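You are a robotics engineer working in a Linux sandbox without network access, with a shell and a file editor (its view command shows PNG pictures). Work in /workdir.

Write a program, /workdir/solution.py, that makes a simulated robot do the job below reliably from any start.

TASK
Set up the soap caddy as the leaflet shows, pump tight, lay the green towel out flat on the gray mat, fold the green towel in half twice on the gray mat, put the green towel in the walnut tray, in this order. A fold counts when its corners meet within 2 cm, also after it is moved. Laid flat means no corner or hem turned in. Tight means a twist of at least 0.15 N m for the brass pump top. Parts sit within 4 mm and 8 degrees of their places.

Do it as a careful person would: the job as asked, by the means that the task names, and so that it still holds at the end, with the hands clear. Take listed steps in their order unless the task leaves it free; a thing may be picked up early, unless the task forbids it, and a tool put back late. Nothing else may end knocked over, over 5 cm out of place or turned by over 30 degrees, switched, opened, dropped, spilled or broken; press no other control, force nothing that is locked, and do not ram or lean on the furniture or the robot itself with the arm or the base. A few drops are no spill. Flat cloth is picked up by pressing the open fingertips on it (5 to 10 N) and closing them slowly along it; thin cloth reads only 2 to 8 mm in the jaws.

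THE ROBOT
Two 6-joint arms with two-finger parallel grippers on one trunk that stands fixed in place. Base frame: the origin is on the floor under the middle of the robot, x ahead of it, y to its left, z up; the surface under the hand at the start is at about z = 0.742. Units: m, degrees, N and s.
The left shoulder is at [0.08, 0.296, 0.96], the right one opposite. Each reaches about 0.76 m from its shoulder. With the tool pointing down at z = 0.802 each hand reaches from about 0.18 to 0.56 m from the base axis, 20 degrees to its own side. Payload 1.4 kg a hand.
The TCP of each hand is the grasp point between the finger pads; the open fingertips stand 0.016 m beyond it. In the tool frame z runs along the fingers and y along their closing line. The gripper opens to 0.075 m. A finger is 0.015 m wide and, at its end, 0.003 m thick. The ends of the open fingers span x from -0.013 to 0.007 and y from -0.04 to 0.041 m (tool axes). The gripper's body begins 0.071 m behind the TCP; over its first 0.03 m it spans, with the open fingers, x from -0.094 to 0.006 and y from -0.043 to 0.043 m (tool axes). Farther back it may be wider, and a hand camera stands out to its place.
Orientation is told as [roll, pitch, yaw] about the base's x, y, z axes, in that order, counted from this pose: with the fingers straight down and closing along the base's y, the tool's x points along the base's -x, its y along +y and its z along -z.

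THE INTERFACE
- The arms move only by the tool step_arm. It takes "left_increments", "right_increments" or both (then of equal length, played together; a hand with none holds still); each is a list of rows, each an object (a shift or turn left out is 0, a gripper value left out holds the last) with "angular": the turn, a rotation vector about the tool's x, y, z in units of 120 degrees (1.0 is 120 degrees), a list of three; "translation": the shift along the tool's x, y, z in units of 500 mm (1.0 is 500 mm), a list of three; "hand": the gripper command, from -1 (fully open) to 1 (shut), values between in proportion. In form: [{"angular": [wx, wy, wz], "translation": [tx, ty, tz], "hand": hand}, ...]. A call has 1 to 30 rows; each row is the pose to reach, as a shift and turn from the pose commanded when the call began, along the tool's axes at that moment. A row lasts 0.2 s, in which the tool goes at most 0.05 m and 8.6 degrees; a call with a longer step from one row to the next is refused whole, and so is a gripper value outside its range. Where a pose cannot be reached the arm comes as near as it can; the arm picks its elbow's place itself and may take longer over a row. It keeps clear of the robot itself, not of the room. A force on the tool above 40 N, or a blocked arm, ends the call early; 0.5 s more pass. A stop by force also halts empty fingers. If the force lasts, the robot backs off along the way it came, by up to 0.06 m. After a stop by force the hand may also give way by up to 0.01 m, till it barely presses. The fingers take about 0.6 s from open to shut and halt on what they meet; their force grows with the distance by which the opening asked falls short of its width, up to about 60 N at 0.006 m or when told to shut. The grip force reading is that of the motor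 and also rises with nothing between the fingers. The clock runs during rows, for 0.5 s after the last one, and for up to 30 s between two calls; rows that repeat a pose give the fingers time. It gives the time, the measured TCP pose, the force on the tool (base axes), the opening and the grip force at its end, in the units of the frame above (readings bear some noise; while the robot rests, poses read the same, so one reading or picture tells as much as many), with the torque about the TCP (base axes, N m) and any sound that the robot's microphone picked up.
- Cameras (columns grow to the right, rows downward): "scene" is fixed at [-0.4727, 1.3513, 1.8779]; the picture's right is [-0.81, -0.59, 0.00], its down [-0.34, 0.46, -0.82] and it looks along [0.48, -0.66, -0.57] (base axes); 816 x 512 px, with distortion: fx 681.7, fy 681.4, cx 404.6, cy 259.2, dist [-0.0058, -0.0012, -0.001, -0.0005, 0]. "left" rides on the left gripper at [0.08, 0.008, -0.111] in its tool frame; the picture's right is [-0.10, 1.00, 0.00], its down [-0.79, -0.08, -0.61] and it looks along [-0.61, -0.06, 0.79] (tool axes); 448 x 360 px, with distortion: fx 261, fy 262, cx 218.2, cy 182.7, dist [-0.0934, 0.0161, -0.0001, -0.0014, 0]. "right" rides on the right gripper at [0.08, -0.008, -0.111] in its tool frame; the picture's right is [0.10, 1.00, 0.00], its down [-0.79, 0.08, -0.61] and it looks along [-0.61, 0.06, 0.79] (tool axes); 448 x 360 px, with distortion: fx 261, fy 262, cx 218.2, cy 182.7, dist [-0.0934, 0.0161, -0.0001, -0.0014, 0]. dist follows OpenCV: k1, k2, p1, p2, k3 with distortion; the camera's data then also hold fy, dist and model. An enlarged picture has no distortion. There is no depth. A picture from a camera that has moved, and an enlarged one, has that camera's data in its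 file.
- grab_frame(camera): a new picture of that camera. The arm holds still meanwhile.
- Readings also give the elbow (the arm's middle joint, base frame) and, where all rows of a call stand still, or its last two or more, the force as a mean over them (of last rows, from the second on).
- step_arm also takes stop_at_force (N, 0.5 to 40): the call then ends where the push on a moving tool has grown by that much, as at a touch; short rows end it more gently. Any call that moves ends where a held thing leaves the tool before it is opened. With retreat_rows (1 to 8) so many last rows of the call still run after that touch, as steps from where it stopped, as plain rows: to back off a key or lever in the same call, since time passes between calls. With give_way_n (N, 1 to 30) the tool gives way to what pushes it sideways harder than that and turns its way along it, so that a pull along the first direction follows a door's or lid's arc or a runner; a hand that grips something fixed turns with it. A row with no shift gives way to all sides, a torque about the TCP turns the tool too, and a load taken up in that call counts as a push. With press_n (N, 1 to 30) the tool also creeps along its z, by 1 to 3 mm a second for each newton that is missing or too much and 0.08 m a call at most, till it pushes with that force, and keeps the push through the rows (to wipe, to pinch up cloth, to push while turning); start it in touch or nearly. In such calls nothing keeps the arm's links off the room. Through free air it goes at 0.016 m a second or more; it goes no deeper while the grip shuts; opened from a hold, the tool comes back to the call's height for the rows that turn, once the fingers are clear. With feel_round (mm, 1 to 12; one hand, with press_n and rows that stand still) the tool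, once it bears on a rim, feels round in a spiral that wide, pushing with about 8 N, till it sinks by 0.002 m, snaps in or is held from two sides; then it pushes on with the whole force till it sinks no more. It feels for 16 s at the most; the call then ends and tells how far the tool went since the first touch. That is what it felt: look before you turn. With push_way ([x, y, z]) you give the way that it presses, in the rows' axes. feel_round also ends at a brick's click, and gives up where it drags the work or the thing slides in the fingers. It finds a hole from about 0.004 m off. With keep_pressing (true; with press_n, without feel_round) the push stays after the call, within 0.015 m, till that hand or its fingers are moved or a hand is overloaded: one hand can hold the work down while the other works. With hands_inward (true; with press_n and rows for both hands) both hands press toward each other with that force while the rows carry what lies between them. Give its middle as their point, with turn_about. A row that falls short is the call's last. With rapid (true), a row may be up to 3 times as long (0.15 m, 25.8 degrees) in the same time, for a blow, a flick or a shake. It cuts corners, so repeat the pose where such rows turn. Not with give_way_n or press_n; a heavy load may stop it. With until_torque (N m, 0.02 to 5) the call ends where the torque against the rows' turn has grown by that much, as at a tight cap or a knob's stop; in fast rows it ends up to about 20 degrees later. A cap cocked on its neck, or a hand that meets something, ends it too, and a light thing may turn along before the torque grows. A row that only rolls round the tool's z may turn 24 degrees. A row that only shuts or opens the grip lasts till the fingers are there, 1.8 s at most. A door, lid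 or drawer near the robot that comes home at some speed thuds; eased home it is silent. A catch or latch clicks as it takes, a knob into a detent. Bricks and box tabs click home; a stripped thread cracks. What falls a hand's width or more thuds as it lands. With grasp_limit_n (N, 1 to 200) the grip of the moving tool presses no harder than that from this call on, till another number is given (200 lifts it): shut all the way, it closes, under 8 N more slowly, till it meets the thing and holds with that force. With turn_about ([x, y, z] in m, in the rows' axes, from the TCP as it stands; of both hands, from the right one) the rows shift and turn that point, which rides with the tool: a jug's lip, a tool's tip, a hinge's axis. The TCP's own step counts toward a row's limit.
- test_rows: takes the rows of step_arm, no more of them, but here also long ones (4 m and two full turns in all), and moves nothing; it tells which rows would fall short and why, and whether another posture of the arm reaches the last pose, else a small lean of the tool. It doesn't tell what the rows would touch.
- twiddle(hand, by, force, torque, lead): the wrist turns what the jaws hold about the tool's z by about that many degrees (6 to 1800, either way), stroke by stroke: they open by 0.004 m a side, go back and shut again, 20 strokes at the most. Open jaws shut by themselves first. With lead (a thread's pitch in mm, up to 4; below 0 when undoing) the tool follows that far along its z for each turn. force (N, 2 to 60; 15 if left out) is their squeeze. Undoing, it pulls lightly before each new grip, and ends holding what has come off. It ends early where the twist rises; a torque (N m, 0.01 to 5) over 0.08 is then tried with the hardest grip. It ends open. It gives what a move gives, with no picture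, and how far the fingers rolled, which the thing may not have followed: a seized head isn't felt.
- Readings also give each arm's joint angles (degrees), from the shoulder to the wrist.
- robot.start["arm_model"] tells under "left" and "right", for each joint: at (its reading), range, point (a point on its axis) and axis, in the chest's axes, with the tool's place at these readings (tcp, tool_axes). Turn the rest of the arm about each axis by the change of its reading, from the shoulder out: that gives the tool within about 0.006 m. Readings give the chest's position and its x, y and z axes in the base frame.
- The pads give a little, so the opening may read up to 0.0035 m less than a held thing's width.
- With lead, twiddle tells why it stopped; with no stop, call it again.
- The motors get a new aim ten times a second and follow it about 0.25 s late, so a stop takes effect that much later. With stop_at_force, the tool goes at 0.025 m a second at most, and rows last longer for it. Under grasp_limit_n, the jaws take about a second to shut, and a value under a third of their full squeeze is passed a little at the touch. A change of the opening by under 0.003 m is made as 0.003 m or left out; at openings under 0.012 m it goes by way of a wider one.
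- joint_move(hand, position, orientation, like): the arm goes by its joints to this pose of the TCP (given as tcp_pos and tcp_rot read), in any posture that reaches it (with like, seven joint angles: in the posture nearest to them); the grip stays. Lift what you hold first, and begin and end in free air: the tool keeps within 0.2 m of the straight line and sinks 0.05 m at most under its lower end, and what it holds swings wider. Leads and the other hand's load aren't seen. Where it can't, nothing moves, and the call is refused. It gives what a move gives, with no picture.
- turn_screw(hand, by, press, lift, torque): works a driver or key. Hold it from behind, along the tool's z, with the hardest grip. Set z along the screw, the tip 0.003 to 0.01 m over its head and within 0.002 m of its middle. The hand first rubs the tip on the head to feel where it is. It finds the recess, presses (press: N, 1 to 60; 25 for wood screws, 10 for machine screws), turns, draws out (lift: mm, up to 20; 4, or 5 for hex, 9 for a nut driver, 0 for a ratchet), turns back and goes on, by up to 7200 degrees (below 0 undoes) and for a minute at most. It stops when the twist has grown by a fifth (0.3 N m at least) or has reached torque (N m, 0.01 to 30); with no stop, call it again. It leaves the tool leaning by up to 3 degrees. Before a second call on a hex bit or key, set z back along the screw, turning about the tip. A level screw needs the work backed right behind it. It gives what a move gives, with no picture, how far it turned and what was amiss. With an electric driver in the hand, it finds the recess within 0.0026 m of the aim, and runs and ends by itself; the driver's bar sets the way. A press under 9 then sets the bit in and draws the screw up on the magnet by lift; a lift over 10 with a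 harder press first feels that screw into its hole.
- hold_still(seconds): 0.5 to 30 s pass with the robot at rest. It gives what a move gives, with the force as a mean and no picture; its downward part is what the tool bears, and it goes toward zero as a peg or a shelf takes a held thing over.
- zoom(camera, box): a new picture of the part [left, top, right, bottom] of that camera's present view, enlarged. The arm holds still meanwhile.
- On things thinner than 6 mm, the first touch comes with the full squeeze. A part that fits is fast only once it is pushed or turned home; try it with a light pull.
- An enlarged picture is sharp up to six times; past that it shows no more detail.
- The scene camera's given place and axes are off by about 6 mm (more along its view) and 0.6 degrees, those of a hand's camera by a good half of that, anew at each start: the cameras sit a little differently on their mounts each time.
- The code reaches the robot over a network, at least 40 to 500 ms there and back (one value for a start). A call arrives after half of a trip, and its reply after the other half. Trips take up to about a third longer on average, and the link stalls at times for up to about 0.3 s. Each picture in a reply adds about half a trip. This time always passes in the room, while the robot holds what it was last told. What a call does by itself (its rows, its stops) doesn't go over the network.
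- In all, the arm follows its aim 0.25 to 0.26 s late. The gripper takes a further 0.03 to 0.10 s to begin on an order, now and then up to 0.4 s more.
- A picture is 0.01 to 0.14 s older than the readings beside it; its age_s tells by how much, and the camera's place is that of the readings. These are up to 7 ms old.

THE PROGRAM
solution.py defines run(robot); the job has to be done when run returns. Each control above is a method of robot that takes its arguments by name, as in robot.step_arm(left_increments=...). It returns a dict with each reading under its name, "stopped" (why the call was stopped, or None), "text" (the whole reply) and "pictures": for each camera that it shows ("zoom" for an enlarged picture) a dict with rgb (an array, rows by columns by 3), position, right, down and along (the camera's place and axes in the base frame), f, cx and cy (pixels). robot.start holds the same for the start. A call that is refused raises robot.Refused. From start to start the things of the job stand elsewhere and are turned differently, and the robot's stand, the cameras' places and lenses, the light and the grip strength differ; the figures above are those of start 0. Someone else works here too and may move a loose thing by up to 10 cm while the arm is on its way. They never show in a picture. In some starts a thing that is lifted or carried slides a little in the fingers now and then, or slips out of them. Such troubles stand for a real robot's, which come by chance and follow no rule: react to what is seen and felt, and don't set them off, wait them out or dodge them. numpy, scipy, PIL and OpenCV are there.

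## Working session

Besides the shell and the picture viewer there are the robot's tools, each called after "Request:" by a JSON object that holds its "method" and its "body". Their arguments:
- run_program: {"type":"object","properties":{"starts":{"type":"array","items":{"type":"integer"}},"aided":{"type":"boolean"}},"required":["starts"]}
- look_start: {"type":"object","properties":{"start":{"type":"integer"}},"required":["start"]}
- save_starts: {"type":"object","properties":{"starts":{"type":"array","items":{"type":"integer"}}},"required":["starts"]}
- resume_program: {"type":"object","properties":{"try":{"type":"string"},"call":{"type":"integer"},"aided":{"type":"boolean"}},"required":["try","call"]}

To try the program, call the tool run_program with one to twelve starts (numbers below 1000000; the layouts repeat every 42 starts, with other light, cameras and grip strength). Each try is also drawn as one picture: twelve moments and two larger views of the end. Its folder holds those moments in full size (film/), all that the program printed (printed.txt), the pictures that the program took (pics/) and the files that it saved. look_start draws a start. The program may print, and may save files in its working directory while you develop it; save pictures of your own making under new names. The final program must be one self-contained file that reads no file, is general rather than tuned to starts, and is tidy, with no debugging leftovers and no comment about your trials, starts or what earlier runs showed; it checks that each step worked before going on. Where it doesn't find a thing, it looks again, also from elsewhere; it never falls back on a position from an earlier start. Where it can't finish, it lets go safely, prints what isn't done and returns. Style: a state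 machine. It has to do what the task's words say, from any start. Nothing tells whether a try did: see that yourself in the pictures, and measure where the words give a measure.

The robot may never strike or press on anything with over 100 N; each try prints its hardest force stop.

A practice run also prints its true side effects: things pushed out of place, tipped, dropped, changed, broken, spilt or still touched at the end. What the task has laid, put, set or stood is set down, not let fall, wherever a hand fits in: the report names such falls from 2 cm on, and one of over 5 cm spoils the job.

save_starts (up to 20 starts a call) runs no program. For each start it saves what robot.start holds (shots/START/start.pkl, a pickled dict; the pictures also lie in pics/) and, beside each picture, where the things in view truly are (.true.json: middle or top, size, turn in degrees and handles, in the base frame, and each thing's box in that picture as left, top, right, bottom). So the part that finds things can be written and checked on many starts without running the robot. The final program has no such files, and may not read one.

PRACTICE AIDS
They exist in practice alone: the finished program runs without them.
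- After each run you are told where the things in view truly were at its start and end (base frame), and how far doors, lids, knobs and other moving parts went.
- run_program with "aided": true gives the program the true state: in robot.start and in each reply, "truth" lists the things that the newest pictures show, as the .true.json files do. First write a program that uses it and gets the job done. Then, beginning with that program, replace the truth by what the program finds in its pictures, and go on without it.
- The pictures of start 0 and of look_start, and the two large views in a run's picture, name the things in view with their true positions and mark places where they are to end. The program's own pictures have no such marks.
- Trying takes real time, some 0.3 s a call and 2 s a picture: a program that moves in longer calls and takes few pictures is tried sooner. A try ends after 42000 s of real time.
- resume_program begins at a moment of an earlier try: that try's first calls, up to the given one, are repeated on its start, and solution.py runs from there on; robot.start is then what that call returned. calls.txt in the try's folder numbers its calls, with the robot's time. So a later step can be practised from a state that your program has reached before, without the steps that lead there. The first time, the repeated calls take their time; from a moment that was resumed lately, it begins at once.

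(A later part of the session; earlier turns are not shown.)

```bash
cd /workdir/dev; cat src/70_cloth.py
```

```text
# ---------------------------------------------------------------- seeing and holding cloth

TOWEL_SIZES = np.array([(0.355, 0.255), (0.355, 0.128), (0.18, 0.13)])
NEAT = ((0.958, 0.015, 40), (0.95, 0.012, 40), (0.88, 0.018, 130))
TIP = np.array([0.0, 0.0, FINGERTIP])
AHEAD, LEFT = np.eye(3)[:2]
EMPTY = 0.0008
HOVER = 0.06


def on_mat(place, height=0.0):
    return np.append(place[:2], MAT_TOP + height)


def fingertips(arm):
    return apply(arm.pose(), TIP)


def corner_pinch(corner, yaw=None):
    """The spot, yaws and opening for a pinch at a corner; unless a yaw is given, the jaws close across it."""
    tip, inward = corner
    return on_mat(tip + 0.018 * inward), bearing(inward) + np.array([0, np.pi]) if yaw is None else [yaw], 0.05


def layer_corners(view, place, ways):
    """Where folded cloth has its outermost corner and that of its top layer, along two ways from a place.

    The top layer is the inmost stretch of cloth that no edge crosses.
    """
    steps = np.arange(-0.06, 0.03, 0.0005)
    pixels = view.project(place + steps[:, None] * ways[0] + steps[:, None, None] * ways[1])
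    green = sample(view.likeness(GREEN), pixels) > 0.5
    down, right = np.gradient(np.log(sample(view.rgb.mean(-1), pixels) + 4))
    slope = np.hypot(cv2.GaussianBlur(down, (0, 0), 3, sigmaY=0.6), cv2.GaussianBlur(right, (0, 0), 0.6, sigmaY=3))
    plain = green & (slope < 3.2 * np.median(np.append(slope[green], 0)))
    corners = []
    for mask in (green, plain):
        labels = cv2.connectedComponents(cv2.erode(np.uint8(mask), disc(8)))[1]
        inmost = labels == np.bincount(labels[:40, :40].ravel(), minlength=2)[1:].argmax() + 1
        row, column = np.unravel_index((inmost + steps + steps[:, None]).argmax(), inmost.shape)
        corners.append(steps[[column, row]] + 0.004)
    return corners


class Patch:
    """The towel as these views show it from above: its outline, and where that runs out of sight.

    The smallest rectangle around it has its length along a direction that points to the left.
    """
    CELL = 0.002

    def __init__(self, views, around, solids, layers=1, reach=0.4):
        self.views, self.solids = views, solids
        green, hidden = True, False
        for height in (0.002 * layers, 0.005 * layers):
            self.chart = Chart(around[:2] - reach, around[:2] + reach, MAT_TOP + height, self.CELL)
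            total, count = self.chart.votes(views, GREEN, solids)
            green, hidden = green & (total > 0.5 * count), hidden | (count == 0)
        green = cv2.morphologyEx(cv2.morphologyEx(np.uint8(green), cv2.MORPH_OPEN, disc(1)), cv2.MORPH_CLOSE, disc(3))
        rings = cv2.findContours(green, cv2.RETR_EXTERNAL, cv2.CHAIN_APPROX_NONE)[0]
        ring = max(rings, key=cv2.contourArea, default=np.zeros((3, 1, 2), np.int32))
        self.area = cv2.contourArea(ring) * self.CELL ** 2
        self.outline = self.chart.place(ring[:, 0])
        self.mask = cv2.drawContours(np.zeros_like(green), [ring], 0, 1, -1)
        self.inside = self.chart.points[self.mask > 0]
        self.middle = self.inside.mean(0)
        self.unsure = self.outline[cv2.dilate(np.uint8(hidden), disc(3))[ring[:, 0, 1], ring[:, 0, 0]] > 0]
        box = self.chart.place(cv2.boxPoints(cv2.minAreaRect(ring)))
        sides = sorted(np.diff(box[:3], axis=0), key=norm, reverse=True)
        self.size = norm(np.array(sides))
        self.along = heading(bearing(sides[0]) % np.pi)
        self.across = np.cross(self.along, UP)

    def corner(self, way, near=None, within=0.04):
        """The outline's farthest point that way (near a place, if given), and the direction from it into the cloth."""
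        reach = self.outline @ unit(way)
        if near is not None:
            reach -= 10 * np.maximum(norm((self.outline - near)[:, :2]) - within, 0)
        tip = self.outline[reach > reach.max() - 0.0015]
        tip = tip[norm(tip - self.outline[reach.argmax()]) < 0.015].mean(0)
        inside = self.inside - tip
        return tip, unit(inside[norm(inside) < 0.04].sum(0))

    def sharp_corners(self):
        before, after = (unit(np.roll(self.outline, k, 0) - self.outline) for k in (14, -14))
        sharpness = norm(before + after) * np.sign(np.cross(before, after)[:, 2])
        found = []
        while sharpness.max() > 1:
            best = sharpness.argmax()
            found.append(self.corner(-before[best] - after[best], self.outline[best], 0.01))
            sharpness[norm(self.outline - self.outline[best]) < 0.035] = 0
        return found

    def square_corner(self, end, side):
        """Where a rectangular towel has its corner: at the left or right end (1, -1), far or near (1, -1)."""
        return self.corner(end * self.along + side * self.across)[0]

    def end(self, end):
        """The middle of a rectangular towel's left or right end."""
        return (self.square_corner(end, 1) + self.square_corner(end, -1)) / 2

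    def misfit(self, folds):
        """How far the outline and its corners are off the rectangle of a towel with so many folds."""
        half, axes = TOWEL_SIZES[folds] / 2, np.array([self.along, self.across])
        signs = np.array(list(itertools.product((-1, 1), repeat=2)))
        corners = np.array([self.square_corner(*sign) for sign in signs])
        short = (half - (corners - self.middle) @ axes.T * signs).sum(-1) / np.sqrt(2)
        beyond = (np.abs((self.outline - self.middle) @ axes.T) - half).max(-1)
        return max(short.max(), np.abs(beyond).max())

    def share(self, folds=0):
        """Its area as a share of that of a towel with so many folds."""
        return self.area / TOWEL_SIZES[folds].prod()

    def creases(self, folds):
        """How many cells well within the outline show an edge or a ridge of cloth."""
        counts = []
        for view in self.views:
            light = blur(np.log(sample(view.rgb[..., 1], view.project(self.chart.points)) + 4), 1.0)
            within = cv2.erode(self.mask * view.shows(self.chart.points, self.solids), disc(8 + 2 * folds)) > 0
            counts.append((np.hypot(*np.gradient(light))[within] > 0.045).sum())
        return max(counts)

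    def is_neat(self, folds):
        """Whether it is a towel that lies flat or evenly folded, with no corner or hem turned in."""
        share, misfit, creases = NEAT[folds]
        return self.share(folds) > share and self.misfit(folds) < misfit and self.creases(folds) < creases

    def overhang(self, pose, size):
        """How far the outline passes beyond a rectangle."""
        return (np.abs(apply(inverse(pose), self.outline)[:, :2]) - np.array(size[:2]) / 2).max()

    def hem(self, start, end):
        """From 0 to 1: how plainly an edge of cloth runs all the way from one place to another."""
        across = np.cross(UP, unit(end - start)) * np.linspace(-0.008, 0.008, 17)[:, None]
        strip = np.linspace(start, end, 100)[:, None] + across
        total, count = np.zeros((2, len(strip)))
        for view in self.views:
            light = np.log(sample(view.rgb, view.project(strip)) + 4)
            contrast = norm(np.diff(cv2.GaussianBlur(light, (0, 0), 0.7, sigmaY=3), axis=1)).max(1) / 0.025
            contrast += np.ptp(sample(view.likeness(GREEN), view.project(strip)), axis=1) > 0.8
            seen = view.shows(strip, self.solids).all(1)
            total, count = total + seen * np.minimum(contrast, 1), count + seen
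        return (total / np.maximum(count, 1)).sum() / max((count > 0).sum(), 1)

    def edge(self, side):
        """The left and right corners on the far (1) or near (-1) side of a towel that lies about flat."""
        return [self.corner(end * LEFT + side * AHEAD) for end in (1, -1)]

    def upper_edge(self):
        """The left and right corners of the upper flap's long edge, for a towel folded along its diagonal."""
        edges = []
        for end in (1, -1):
            wedge, inward = self.corner(end * LEFT), -end * LEFT
            starts = [wedge[0] + 0.06 * inward + rise * AHEAD for rise in np.arange(0.025, 0.066, 0.01)]
            ends = [wedge[0] + 0.18 * inward + rise * AHEAD for rise in np.arange(0.09, 0.151, 0.01)]
            plain = max(self.hem(*pair) for pair in itertools.product(starts, ends))
            edges.append(([wedge, self.corner(AHEAD + 0.7 * inward)][::end], plain))
        print(' flaps', [round(e[1], 2) for e in edges])  # DEV
        return ranked(edges)[0][0]


class Hands:
    """Pinches cloth, and leads it along paths of the fingertips with one hand or both.

    The steadier they are, the less the hands tilt or swerve to ease their reach.
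    """

    def __init__(self, body, steadiness=1):
        self.body, self.steadiness = body, steadiness

    def patch(self, views, around, layers=1, reach=0.4):
        tray = self.body.things['tray']
        return Patch(views, around, self.body.solids(tray) + ROBOT_BODY, layers, reach)

    def strain(self, arm, poses, opening, shun_other=True):
        """The cost of each of these hand poses in reach and room."""
        joints = arm.solve(poses)
        cost = shortfall(np.minimum(leeway(joints), joints[..., 2] - 43 * DEG), -DEG, 12 * DEG)
        obstacles = self.body.obstacles(arm)[:None if shun_other else -1]
        some = np.isfinite(cost)
        room = arm.room(joints[some], obstacles, finger_points(opening)[::2] - [0, 0, 0.012])
        cost[some] += shortfall(room, 0.0, 0.012)
        return cost

    def go_to_best(self, arm, poses, costs):
        if not np.isfinite(costs.min()):
            raise Setback(f'the {arm.side} hand lacks the reach or the room')
        self.body.travel(arm, poses[costs.argmin()])

    def approaches(self, arm, spot, yaws, opening, lean=0.0):
        """Hand poses for a pinch at a spot, turned about to one of the yaws, and their costs."""
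        yaw, swerve, tilt = grid(yaws, np.arange(-60, 61, 5) * DEG, np.arange(-30, 51, 5) * DEG)
        poses = hand_pose(spot + opening / 2 * abs(np.sin(lean)) * UP, yaw + swerve, tilt, lean) @ shift(-TIP)
        costs = self.strain(arm, poses, opening) + self.strain(arm, raised(poses, HOVER), opening)
        costs += self.steadiness * (3 * tilt ** 2 + 6 * swerve ** 2)
        return poses, costs + 0.3 * wrap(yaw - arm.outward(spot)) ** 2

    def poise(self, arm, spot, yaws, opening, lean=0.0):
        """Brings the open hand over a spot; gives the pose to pinch in."""
        poses, costs = self.approaches(arm, spot, yaws, opening, lean)
        p = poses[costs.argmin()]; print('poise', arm.side, spot * 1e3, round(costs.min(), 1), np.array([wrap(bearing(p[:3, 1]) - np.pi / 2 - yaws[0], np.pi), np.arcsin(p[2, 0])]) / DEG)  # DEV
        arm.opening = opening
        self.go_to_best(arm, raised(poses, HOVER), costs)
        return poses[costs.argmin()]

    def drift(self, arm, mark, outward, layers=1):
        """How far a mark on the outline lies from where it was taken to be, as the poised hand's camera shows it."""
        patch = self.patch([self.body.picture(arm)], mark, layers, 0.05)
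        offset = on_mat(patch.corner(outward, mark, 0.015)[0]) - on_mat(mark)
        print(' drift', arm.side, offset * 1e3)  # DEV
        if norm(offset) > 0.025:
            raise Setback('the towel has moved')
        return offset

    def poise_at_corner(self, arm, corner, yaw=None):
        pose = self.poise(arm, *corner_pinch(corner, yaw))
        return shift(self.drift(arm, corner[0], -corner[1])) @ pose

    def pinch(self, poses):
        """Comes down to these poses (by arm), presses the fingertips on the cloth and closes them along it."""
        body = self.body
        for height in (0.015, 0.0):
            body.follow({arm: [raised(pose, height)] for arm, pose in poses.items()}, pace=0.01)
        rows = {f'{arm.side}_increments': [as_row(np.eye(4), arm.opening * min(1, k / 8)) for k in range(11, -2, -1)]
                for arm in poses}
        if not body.send(**rows, press_n=5, grasp_limit_n=FULL_SQUEEZE):
            body.set_jaws(poses, 0.0, wait=3)
        for arm in poses:
            arm.opening = 0.0
            print(' pinched', arm.side, arm.width, between(poses[arm], arm.pose())[0] * 1e3)  # DEV
        if min(arm.width for arm in poses) < EMPTY:
            raise Setback('the jaws missed the towel')

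    def course(self, arm, points, yaws, partner):
        """Hand poses along a path of the fingertips: steady, upright and near the yaws, as reach and room allow.

        Where the other hand has a path too, each arm keeps to its side of the middle between the two.
        """
        swerve, tilt = grid(np.arange(-60, 61, 15) * DEG, np.arange(-30, 81, 10) * DEG)
        poses = hand_pose(points[:, None], yaws[:, None] + swerve, tilt) @ shift(-TIP)
        costs = self.strain(arm, poses, 0.005, partner is None) + self.steadiness * (tilt ** 2 + swerve ** 2)
        if partner is not None:
            centres, radii = arm.balls(arm.solve(poses))
            room = arm.way * (centres - (points + partner)[:, None, None] / 2)[..., 1] - radii
            costs += np.clip(1 - room.min(-1) / 0.015, 0, 4) ** 2
        before, total, trail = arm.pose()[None], np.zeros(1), []
        for row, cost in zip(poses, costs):
            steps = total + 8 * cdist(row[:, :3, :3].reshape(-1, 9), before[:, :3, :3].reshape(-1, 9)) ** 2
            before, total = row, steps.min(1) + cost
            trail.append(steps.argmin(1))
        if not np.isfinite(total.min()):
            raise Setback(f'the {arm.side} hand cannot lead the towel there')
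        chosen = [total.argmin()]
        for previous in trail[:0:-1]:
            chosen.append(previous[chosen[-1]])
        print(' course', arm.side, np.array([swerve[chosen[0]], tilt[chosen[0]]]) / DEG, end='')  # DEV
        return poses[np.arange(len(points)), chosen[::-1]]

    def lead(self, ways, yaws=None, pace=0.025):
        """Moves the fingertips through points (equally many, by arm), the hands turning toward the yaws."""
        corners = {arm: np.vstack([fingertips(arm), way]) for arm, way in ways.items()}
        lengths = np.max([norm(np.diff(points, axis=0)) for points in corners.values()], 0)
        moments = np.hstack([np.linspace(k, k + 1, int(length / 0.03) + 2)[1:] for k, length in enumerate(lengths)])
        paths, courses = {arm: resample(points, range(len(points)), moments) for arm, points in corners.items()}, {}
        for arm, path in paths.items():
            turns = hand_yaw(arm) + np.linspace(0, wrap(yaws[arm] - hand_yaw(arm)) if yaws else 0, len(moments))
            courses[arm] = self.course(arm, path, turns, paths.get(self.body.other(arm)))
        for poses in zip(*courses.values()) if len(ways) == 2 else ():
            one, other = (arm.obstacle(arm.solve(pose)) for arm, pose in zip(courses, poses))
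            if gap(one.centres, one.radii, [other]) < 0.005:
                raise Setback('the hands would meet')
        self.carry(courses, pace)
        for arm in ways if len(ways) == 2 else ():
            self.note_pull(arm, courses[arm][-1])

    def carry(self, courses, pace):
        if not self.body.follow(courses, pace=pace) or min(arm.width for arm in courses) < EMPTY:
            raise Setback('the towel slipped or caught on something')

    def note_pull(self, arm, goal):
        """Taut cloth holds a hand back from its goal; the next move must not add that to the command again."""
        away = unit(fingertips(arm) - fingertips(self.body.other(arm)))
        behind = max(between(arm.pose(), goal)[0] @ away, 0.0)
        arm.wind = arm.wind + arm.solve(shift(behind * away) @ arm.pose()) - arm.solve(arm.pose())

    def let_go(self, arms, opening=0.045):
        self.body.set_jaws(arms, opening, wait=3)
        for arm in arms:
            self.body.rise(arm)

    def stand_by(self, arm):
        """Swings the arm out of the other's way, as far as there is room."""
        swings = np.arange(-10, 26, 5)
        poses = np.array([self.body.posture(arm, swing, 0.26, 0.99, 10) for swing in swings])
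        self.go_to_best(arm, poses, self.strain(arm, poses, OPEN) - 0.01 * swings)

    def lookout(self, arm, upward=0.0):
        """A view of the mat from high over the hand's half of it."""
        mat = self.body.things['mat'].pose[:3, 3]
        height, tilt = grid(np.arange(0.28, 0.43, 0.01), np.arange(0, 31, 5) * DEG)
        eyes = mat + np.stack([-0.16 - height * np.tan(tilt + 3 * DEG), 0.15 * arm.way + 0 * tilt, height], -1)
        poses = hand_pose(eyes, 0, tilt + upward) @ shift(-arm.rig.mount()[:3, 3])
        arm.opening = 0.015
        self.go_to_best(arm, poses, self.strain(arm, poses, 0.02) + tilt - 8 * height)
        return self.body.picture(arm)
```

```bash
cd /workdir/dev; cat src/80_towel.py src/90_job.py
```

```text
# ---------------------------------------------------------------- spreading, folding and stowing the towel

HANDY_REACH = 0.42
NEAREST_HEM = 0.222
CORNER_GAP = 0.0205


class Laundry:
    """The steps with the towel. Paths are given as (ahead, left, up) from the middle of the working place."""

    def __init__(self, body, scout):
        self.body, self.scout, self.hands = body, scout, Hands(body)
        self.mat, self.tray = body.things['mat'], body.things['tray']
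        self.both = (body.left, body.right)

    def centre(self):
        """Where the flat towel's middle is to lie: on the mat, as handy for the arms as that allows."""
        middle = on_mat(self.mat.pose[:3, 3])
        return middle + np.clip((HANDY_REACH * AHEAD - middle) * [0.35, 0.1, 0], -0.015, 0.022)

    def lies_well(self, patch):
        """Whether the towel is on the mat, and not too near the robot for upright hands."""
        return patch.overhang(self.mat.pose, MAT_SIZE) < 0.014 and patch.outline[:, 0].min() > NEAREST_HEM

    def is_in_tray(self, patch, margin):
        return self.tray.pose is not None and patch.overhang(self.tray.pose, TRAY_SIZE) < margin

    def span(self):
        return norm(fingertips(self.body.left) - fingertips(self.body.right))

    def look(self, layers=1):
        """The towel on the mat, as both cameras show it."""
        crossing_first = sorted(self.both, key=lambda arm: arm.way * (fingertips(arm) - self.centre())[1])
        views = [self.hands.lookout(arm) for arm in crossing_first]
        patch = self.hands.patch(views, self.centre(), layers)
        if len(patch.unsure):
            views += [self.hands.lookout(arm, 20 * DEG) for arm in self.both]
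            patch = self.hands.patch(views, self.centre(), layers)
        return patch

    def look_at(self, arm, place, layers):
        views = []
        for distance in (0.32, 0.3):
            self.body.aim(arm, on_mat(place, 0.02), distance, views, 25 * DEG)
            views.append(self.body.picture(arm))
        return self.hands.patch(views, place, layers)

    def locate(self, layers):
        """The towel wherever it lies: on the mat, else as the hand on its side of the table sees it."""
        patch = self.look(layers)
        if patch.area > 0.006 and abs(patch.middle[1] - self.centre()[1]) < 0.19:
            return patch
        for arm in self.both[::-1]:
            self.hands.stand_by(self.body.other(arm))
            patch = self.hands.patch(self.scout.sweep(arm), self.centre() + [0.1, 0.3 * arm.way, 0], 4)
            if patch.area > 0.006:
                return self.look_at(arm, patch.middle, 4)
        raise Setback('the towel was not found')

    def lead_both(self, path, span, toe=None, pace=0.025):
        """Leads the hands abreast along a path of (ahead, up), turning them outward to the toe (degrees)."""
        points = self.centre() + np.insert(path, 1, 0, axis=1)
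        yaws = None if toe is None else {arm: arm.way * toe * DEG for arm in self.both}
        self.hands.lead({arm: points + span / 2 * arm.way * LEFT for arm in self.both}, yaws, pace)

    def stretch(self, ahead, height, most, toe):
        """Brings the hands abreast and draws them apart until the cloth between them is taut."""
        self.lead_both([(ahead, height)], self.span(), toe)
        while self.span() < most - 0.02:
            before = self.span()
            self.lead_both([(ahead, height)], min(before + 0.045, most))
            print(' span', round(self.span() * 1e3), end='')  # DEV
            if self.span() < before + 0.015:
                break

    def put_down(self):
        """Lowers what the hands hold of the towel onto the mat, away from the caddy and the tray."""
        places = {arm: fingertips(arm) - self.centre() for arm in self.both if not arm.opening and arm.width > EMPTY}
        for arm in [arm for arm, place in places.items() if place[2] < 0.04]:
            self.hands.let_go([arm], 0.06)
            self.hands.stand_by(arm)
            del places[arm]
        if places:
            most = np.array([0.1, 0.17 if len(places) == 2 else 0.08, 0.035])
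            self.hands.lead({arm: [self.centre() + np.clip(place, -most, most)] for arm, place in places.items()})
            self.hands.let_go(places, OPEN)

    def take_heap(self, patch, top_end):
        """Pinches the towel as it lies and gives the arm that holds it.

        It takes the top layers near an end (1 left, -1 right), or else (0) a tip or an edge that is easy to get at.
        """
        hands, random, aside = self.hands, self.body.random, patch.middle[1] - self.centre()[1]
        arm = self.body.left if (patch.middle[1] if abs(aside) < 0.15 else aside) > 0 else self.body.right
        hands.stand_by(self.body.other(arm))
        if top_end:
            spot = on_mat(patch.end(top_end) - 0.03 * top_end * patch.along, 0.02)
            hands.pinch({arm: hands.poise(arm, spot, bearing(patch.along) + np.arange(4) * np.pi / 2, 0.05)})
            return arm
        tips = patch.sharp_corners() + [patch.corner(-heading(arm.outward(patch.middle) + random.normal() / 2))]
        costs = [hands.approaches(arm, *corner_pinch(tip))[1].min() + 0.4 * rank + 1.2 * random.random()
                 for rank, tip in enumerate(tips)]
        costs[-1] += 1
        print('tips', np.array(costs))  # DEV
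        hands.pinch({arm: hands.poise_at_corner(arm, tips[np.argmin(costs)])})
        return arm

    def trail(self, arm):
        """Lets the towel hang from one hand, then lays it out toward that hand's side, its lowest corner trailing."""
        hands, side, here = self.hands, arm.way * LEFT, on_mat(fingertips(arm))
        middle = self.centre() + [-0.04, 0.01 if arm.way > 0 else -0.06, 0]
        inward = unit(middle - here)
        lift = [here + 0.04 * inward + 0.2 * UP, here + 0.12 * inward + 0.34 * UP, middle - 0.18 * side + 0.4 * UP]
        hands.lead({arm: lift}, {arm: -50 * arm.way * DEG})
        arc = [middle + out * side + up * UP for out, up in ((-0.12, 0.36), (0.04, 0.24), (0.18, 0.1))]
        hands.lead({arm: arc}, {arm: -70 * arm.way * DEG})

    def take_tail(self, arm):
        """Pinches the tip that trails on this hand's side while the other hand holds the towel."""
        for last in (False, True):
            tail = self.hands.patch([self.hands.lookout(arm)], self.centre()).corner(arm.way * LEFT)
            if norm(tail[0] - fingertips(self.body.other(arm))) < 0.19:
                raise Setback('the towel hangs in a lump')
            try:
                return self.hands.pinch({arm: self.hands.poise_at_corner(arm, tail)})
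            except Setback:
                if last:
                    raise
                self.hands.let_go([arm])

    def shake_out(self, patch, top_end):
        """Passes the towel from hand to hand until they hold opposite corners, and lays it down doubled."""
        arm = self.take_heap(patch, top_end)
        for passes_left in range(6, -1, -1):
            self.trail(arm)
            self.take_tail(self.body.other(arm))
            note(self, 'trail %s %.3f' % (arm.side, self.span()))  # DEV
            self.stretch(-0.03, 0.1, 0.43, -35)
            note(self, 'stretched %.3f' % self.span())  # DEV
            if self.span() > 0.39 or not passes_left:
                break
            self.lead_both([(-0.03, 0.035)], self.span() - 0.01)
            self.hands.let_go([arm])
            self.hands.stand_by(arm)
            arm = self.body.other(arm)
        span = self.span() - 0.006
        self.lead_both([(0, 0.24), (0.14, 0.24)], span, -50)
        note(self, 'diagonal %.3f' % self.span(), 1)  # DEV
        arc = [(0.13, 0.215), (0.07, 0.19), (0, 0.15), (-0.07, 0.08), (-0.11, 0.02), (-0.115, 0.006)]
        self.lead_both(arc, span, -70)
        self.hands.let_go(self.both)

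    def lay_out(self, edge, way):
        """Lifts the towel by the corners of a long edge and lays it down in a shallow arc, ahead (1) or back (-1)."""
        hands, normal = self.hands, np.cross(edge[0][0] - edge[1][0], UP)
        hands.pinch({arm: hands.poise_at_corner(arm, corner, bearing(normal) + arm.way * way * 35 * DEG)
                     for arm, corner in zip(self.both, edge)})
        note(self, 'edge %d' % way)  # DEV
        hands.lead({arm: [fingertips(arm) + 0.08 * UP] for arm in self.both})
        self.stretch(0, 0.25, 0.34, 20 * way)
        span = self.span() - 0.003
        self.lead_both([(-0.14 * way, 0.25)], span)
        note(self, 'hang %.3f' % self.span(), 1)  # DEV
        arc = np.array([(-0.135, 0.22), (-0.07, 0.19), (0, 0.135), (0.06, 0.07), (0.1, 0.02), (0.115, 0.003)])
        self.lead_both(arc * [way, 1], span, 35 * way)
        hands.let_go(self.both)

    def seen_corners(self, arm, patch, end, sides, moved, layers):
        """Corners at one end of the towel, which has moved about so far, as this hand's camera shows them."""
        seen = self.hands.patch([self.body.picture(arm)], patch.end(end) + moved, layers, 0.2)
        return [seen.corner(end * patch.along + side * patch.across, patch.square_corner(end, side) + moved)[0]
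                for side in sides]

    def corners_meet(self, arm, patch, end, corner, layers):
        """Whether the layers meet at the place of the far corner at one end, as seen from straight above."""
        place, ways = on_mat(corner, 0.005 * layers), (end * patch.along, patch.across)
        self.body.aim(arm, place, 0.21, insistence=15)
        view = self.body.picture(arm, place - 0.012 * sum(ways), 0.11)
        outer, upper = layer_corners(view, place, ways)
        peek(self, view, corner, ways, layers, outer, upper)  # DEV
        return max(norm(outer), norm(outer - upper)) < CORNER_GAP

    def fold_lengthwise(self, patch):
        """Lays the near edge on the far one with both hands, drawing the towel closer; tells whether it meets.

        The hands stop short by the hem that they hold, which unrolls as they open and go on. The upper
        layer goes a little to the left, as the inside of the second fold will push its right end out again.
        """
        hands, ahead, poses = Hands(self.body, 25), patch.across, {}
        for arm in self.both:
            tip, outward = patch.square_corner(arm.way, -1), arm.way * patch.along
            pose = hands.poise(arm, on_mat(tip + 0.012 * ahead - 0.02 * outward), [bearing(-outward)], 0.04)
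            poses[arm] = shift(hands.drift(arm, tip, outward - ahead)) @ pose
        hands.pinch(poses)
        note(self, 'pinched')  # DEV

        def lead(origins, path):
            hands.lead({arm: [on_mat(origins[arm] + forth * ahead, up) for forth, up in path] for arm in self.both},
                       pace=0.013)

        draw = np.clip(patch.middle[0] + 0.065 - HANDY_REACH, 0, 0.125)
        aside = {arm: between(poses[arm], arm.pose())[0] @ patch.along - 0.018 * arm.way + 0.007 for arm in self.both}
        lead({arm: fingertips(arm) for arm in self.both}, [(-draw, 0.03), (0.033 - draw, 0.055), (0.113 - draw, 0.09)])
        corners = {arm: self.seen_corners(arm, patch, arm.way, [1], -(draw + 0.01) * ahead, 1)[0] for arm in self.both}
        goals = {arm: corners[arm] - (0.036 - 0.003 * arm.way) * ahead + aside[arm] * patch.along for arm in self.both}
        note(self, 'apex')  # DEV
        lead(goals, [(-0.035, 0.065), (-0.015, 0.045), (0, 0.03)])
        lead(goals, [(0, 0.02)])
        note(self, 'over')  # DEV
        self.body.set_jaws(self.both, 0.03, wait=3)
        lead(goals, [(0.025, 0.022), (0.02, 0.08)])
        return all(self.corners_meet(arm, patch, arm.way, corners[arm], 2) for arm in self.both)

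    def poise_at_end(self, hands, arm, patch, bite, opening, layers, lean=0.0):
        """Gives the pose to pinch the middle of the folded towel's right end, one finger coming down beside it."""
        mark = patch.end(-1)
        pose = hands.poise(arm, on_mat(mark + bite * patch.along), [bearing(patch.across)], opening, -lean)
        return shift(hands.drift(arm, mark, -patch.along, layers) @ patch.along * patch.along) @ pose

    def fold_across(self, patch):
        """Lays the right end on the left one, drawing the towel toward the right arm; tells whether it meets.

        The ends are lined up by the crease, which lies flatter than the open corners and so shows more truly.
        """
        hands, arm = Hands(self.body, 10), self.body.right
        arm = getattr(self, 'folder', arm)  # DEV

        def lead(near, far, path):
            origin = near + (far - near) @ patch.along / 2 * patch.along + from_crease * patch.across
            hands.lead({arm: [on_mat(origin + forth * patch.along, up) for forth, up in path]}, pace=0.015)

        hands.stand_by(self.body.other(arm))
        pose = self.poise_at_end(hands, arm, patch, 0.012, 0.055, 2, 5 * DEG)
        self.body.glide(arm, shift(-0.02 * patch.across) @ arm.pose())
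        near, far = self.seen_corners(arm, patch, -1, (-1, 1), 0, 2)
        hands.pinch({arm: pose})
        from_crease = (fingertips(arm) - near) @ patch.across - 0.002
        note(self, 'pinched %.1f' % (from_crease * 1e3))  # DEV
        draw = max(patch.end(1)[1] - max(self.mat.pose[1, 3], 0.09), 0)
        if arm.way > 0: draw = max(patch.end(1)[1] - 0.235, 0)  # DEV
        lead(near, far, [(0.01 - draw / 3, 0.04), (0.04 - draw, 0.1), (0.12 - draw, 0.12), (0.18 - draw, 0.135),
                         (0.25 - draw, 0.095)])
        near, far = self.seen_corners(arm, patch, 1, (-1, 1), -draw * patch.along, 2)
        note(self, 'near')  # DEV
        lead(near, far, [(-0.0445, 0.045)])
        lead(near, far, [(-0.0425, 0.032)])
        note(self, 'over')  # DEV
        hands.let_go([arm], 0.04)
        hands.stand_by(self.body.right)
        return self.corners_meet(self.body.left, patch, 1, far - 0.008 * patch.along, 4)

    def look_in_tray(self):
        """Finds the tray anew, and gives what shows of the towel in and around it."""
        arm = self.body.right
        if self.tray.pose is None:
            self.scout.search(arm, self.tray, [])
        patch = self.look_at(arm, self.tray.centre(), 4)
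        if not self.scout.confirm(patch.views[-1:], self.tray):
            self.scout.search(arm, self.tray, patch.views)
        return patch

    def stow(self, patch):
        """Draws the folded towel into the tray by its closed end, which keeps its layers in line."""
        hands, arm = self.hands, self.body.right
        hands.stand_by(self.body.left)
        self.look_in_tray()
        pose = self.poise_at_end(hands, arm, patch, 0.025, OPEN, 4, 14 * DEG)
        hands.pinch({arm: pose})
        note(self, 'pinched')  # DEV
        swing = wrap(bearing(self.tray.pose[:3, 1]) - bearing(patch.along), np.pi)
        middle = on_mat(patch.middle + between(pose, arm.pose())[0] - 0.015 * patch.along)
        move = shift(self.tray.pose[:3, 3] + 0.006 * UP) @ turn('z', swing) @ shift(-middle)
        path = [(0, 0), (0, 0.03), (-0.02, 0.06), (0.13, 0.06), (0.04, 0.05), (0.01, 0.025), (0.01, 0.004)]
        stops = np.array([shift(back * patch.along + up * UP) @ arm.pose() for back, up in path])
        stops[3:] = move @ stops[3:]
        stops = [stop for k, stop in enumerate(stops) if k not in (3, 4) or stop[1, 3] < stops[2, 1, 3]]
        for part in (stops[:-1], stops[-2:]):
            hands.carry({arm: np.vstack([line(a, b, 0.004, 2 * DEG) for a, b in zip(part, part[1:])])}, 0.015)
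        hands.let_go([arm], 0.06)


# ---------------------------------------------------------------- the job

class Job:
    """The state machine. Each state does its step, checks it, and gives the next state.

    The steps with the towel are checked by the state that looks at it. A setback leads through the
    states that free the hands back to the step, which is tried a limited number of times.
    """
    LOOK = 'look at the towel'
    GOALS = ('bottle in its pocket', 'pump on and tight', 'candle in its pocket', 'dish in its pocket',
             'soap in the dish', 'towel flat on the mat', 'first fold', 'second fold', 'towel neatly in the tray')
    TRIES, TOWEL_TRIES = 5, 36

    def __init__(self, robot):
        self.body = Body(robot)
        self.scout = Scout(self.body)
        self.fitter = Fitter(self.body, self.scout)
        self.laundry = Laundry(self.body, self.scout)
        self.troubles = (Setback, robot.Refused)
        self.reached, self.resume = 0, None
        self.towel, self.is_askew, self.lays = None, False, []
        self.folds = self.carries = self.shakes = 0
        self.repeated_states = {
            'find the things': self.find_things,
            'seat the bottle': lambda: self.seat('bottle', 1, 'seat the pump'),
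            'seat the pump': lambda: self.seat('pump', 1, 'tighten the pump'),
            'tighten the pump': self.tighten_pump,
            'seat the candle': lambda: self.seat('candle', 3, 'seat the dish'),
            'seat the dish': lambda: self.seat('dish', 4, 'seat the soap'),
            'seat the soap': lambda: self.seat('soap', 4, 'check the caddy'),
            'check the caddy': self.check_caddy,
            'find the tray': self.find_tray,
            'check the tray': self.check_tray,
        }
        self.towel_states = {
            self.LOOK: self.look_at_towel,
            'shake the towel out': self.shake_out,
            'open the towel': self.open_out,
            'lay the towel flat': self.lay_flat,
            'fold the towel': self.fold,
            'put the towel in the tray': self.stow,
        }
        self.hand_states = {'set down': self.set_down, 'let go': self.let_go, 'withdraw': self.withdraw}

    def find_things(self):
        self.scout.survey_left()
        return 'seat the bottle'

    def seat(self, name, reached, following):
        if name == 'bottle':
            self.fitter.clear_the_way()
        self.fitter.place(name)
        self.reached = reached
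        return following

    def tighten_pump(self):
        if not self.fitter.tighten():
            return 'seat the bottle'
        self.reached = 2
        return 'seat the candle'

    def check_caddy(self):
        """Looks whether all parts still sit in their places; goes back to the first that does not."""
        doubtful = self.scout.doubtful_parts(self.body.left)
        for name in [name for name in SEATS if name in doubtful]:
            if not self.fitter.is_seated(name):
                self.reached = list(SEATS).index(name)
                return f'seat the {name}'
        self.reached = 5
        return 'find the tray'

    def find_tray(self):
        self.scout.survey_right()
        return self.LOOK

    def look_at_towel(self):
        """Checks the last step with the towel and chooses the one that it needs next.

        It is not pulled out of the tray again, as the light tray would come along.
        """
        towel = self.towel = self.laundry.locate(2 ** self.folds)
        note(self.laundry, 'look f%d a%.2f %s mis %.0f over %.0f c%d' % (self.folds, towel.share(self.folds), (towel.size * 1e3).round(), towel.misfit(self.folds) * 1e3, towel.overhang(self.laundry.mat.pose, MAT_SIZE) * 1e3, towel.creases(self.folds)), 2)  # DEV
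        in_place = self.carries < 3 if self.carries else self.laundry.lies_well(towel)
        if towel.is_neat(self.folds) and in_place and not self.is_askew:
            self.reached = 6 + self.folds
            return 'fold the towel' if self.folds < 2 else 'put the towel in the tray'
        if self.carries and self.laundry.is_in_tray(towel, 0.05):
            return 'withdraw'
        self.reached = 5
        if not self.folds and towel.share() > 0.68 and self.lays.count('ahead') < 4:
            return 'lay the towel flat'
        if not self.folds and towel.share() > 0.4 and np.ptp(towel.outline[:, 1]) > 0.36 and not self.lays:
            return 'open the towel'
        return 'shake the towel out'

    def shake_out(self):
        """Starts over with the towel. A packet is opened by its top layers, and so is a lump at every other try."""
        top_end = (1 if self.folds else (0, 1, 0, -1)[self.shakes % 4]) if self.towel.share() < 0.35 else 0
        self.is_askew, self.lays, self.folds, self.carries, self.shakes = False, [], 0, 0, self.shakes + 1
        self.laundry.shake_out(self.towel, top_end)
        self.shakes = 0
        return self.LOOK

    def open_out(self):
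        self.lays.append('open')
        self.laundry.lay_out(self.towel.upper_edge(), 1)
        return self.LOOK

    def lay_flat(self):
        """Lays the towel anew by its far edge; where that edge needs to hang free, once by the near one."""
        far, near = (norm(left[0] - right[0]) for left, right in map(self.towel.edge, (1, -1)))
        patience = 2 if self.towel.share() > 0.955 else 1
        is_stuck = far < min(near - 0.015, 0.325) or self.lays[-patience:] == ['ahead'] * patience
        way = -1 if is_stuck and self.lays[-1:] != ['back'] else 1
        self.lays.append('ahead' if way > 0 else 'back')
        self.laundry.lay_out(self.towel.edge(way), way)
        return self.LOOK

    def fold(self):
        self.is_askew = not (self.laundry.fold_across if self.folds else self.laundry.fold_lengthwise)(self.towel)
        self.folds += 1
        return self.LOOK

    def stow(self):
        self.carries += 1
        self.laundry.stow(self.towel)
        return 'check the tray'

    def check_tray(self):
        towel = self.laundry.look_in_tray()
        note(self.laundry, 'tray a%.2f %s mis %.0f over %.0f at %s' % (towel.share(2), (towel.size * 1e3).round(), towel.misfit(2) * 1e3, towel.overhang(self.laundry.tray.pose, TRAY_SIZE) * 1e3, ((towel.middle - self.laundry.tray.centre())[:2] * 1e3).round()), 2)  # DEV
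        if not (towel.is_neat(2) and self.laundry.is_in_tray(towel, 0.008)):
            return self.LOOK
        if self.laundry.corners_meet(self.body.right, towel, 1, towel.square_corner(1, 1), 4):
            self.reached = len(self.GOALS)
        return 'withdraw'

    def set_down(self):
        """Puts down on the mat what the hands still hold."""
        body = self.body
        if self.towel:
            self.laundry.put_down()
        elif body.left.held and body.left.width > 0.012:
            body.rise(body.left)
            self.fitter.set_aside()
        return 'let go'

    def let_go(self):
        """Opens the jaws and lifts them clear; a part that they still hold is let straight down first."""
        body = self.body
        for arm in (body.left, body.right):
            if arm.held and arm.width > 0.012:
                body.glide(arm, raised(arm.pose(), TABLE - arm.held.foot()), pace=0.005, stop_at_force=12)
            if arm.held:
                arm.held.pose, arm.held = None, None
            if not arm.opening:
                body.set_jaws([arm], min(OPEN, arm.width + 0.012))
            if arm.pose()[2, 3] < TABLE + 0.15:
                body.rise(arm, 0.08)
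        return self.resume

    def withdraw(self):
        for arm in (self.body.right, self.body.left):
            self.body.park(arm)

    def after_setback(self, state):
        if state in self.hand_states:
            return {'set down': 'let go', 'let go': self.resume, 'withdraw': None}[state]
        self.resume = state if state in self.repeated_states else self.LOOK
        return 'set down'

    def run(self, state='find the things'):
        states, tries = {**self.repeated_states, **self.towel_states, **self.hand_states}, Counter()
        while state:
            tries[state] += state not in self.hand_states
            if tries[state] > (self.TRIES if state in self.repeated_states else self.TOWEL_TRIES):
                state = 'withdraw'
            try:
                checkpoint(self.body, state, lays=self.lays, folds=self.folds)  # DEV
                state = states[state]()
            except self.troubles as trouble:
                print(f'Setback in "{state}": {trouble}')
                state = self.after_setback(state)
        missing = self.GOALS[self.reached:]
        print('Not done: ' + ', '.join(missing) if missing else 'All done')


def run(robot):
    Job(robot).run()
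```

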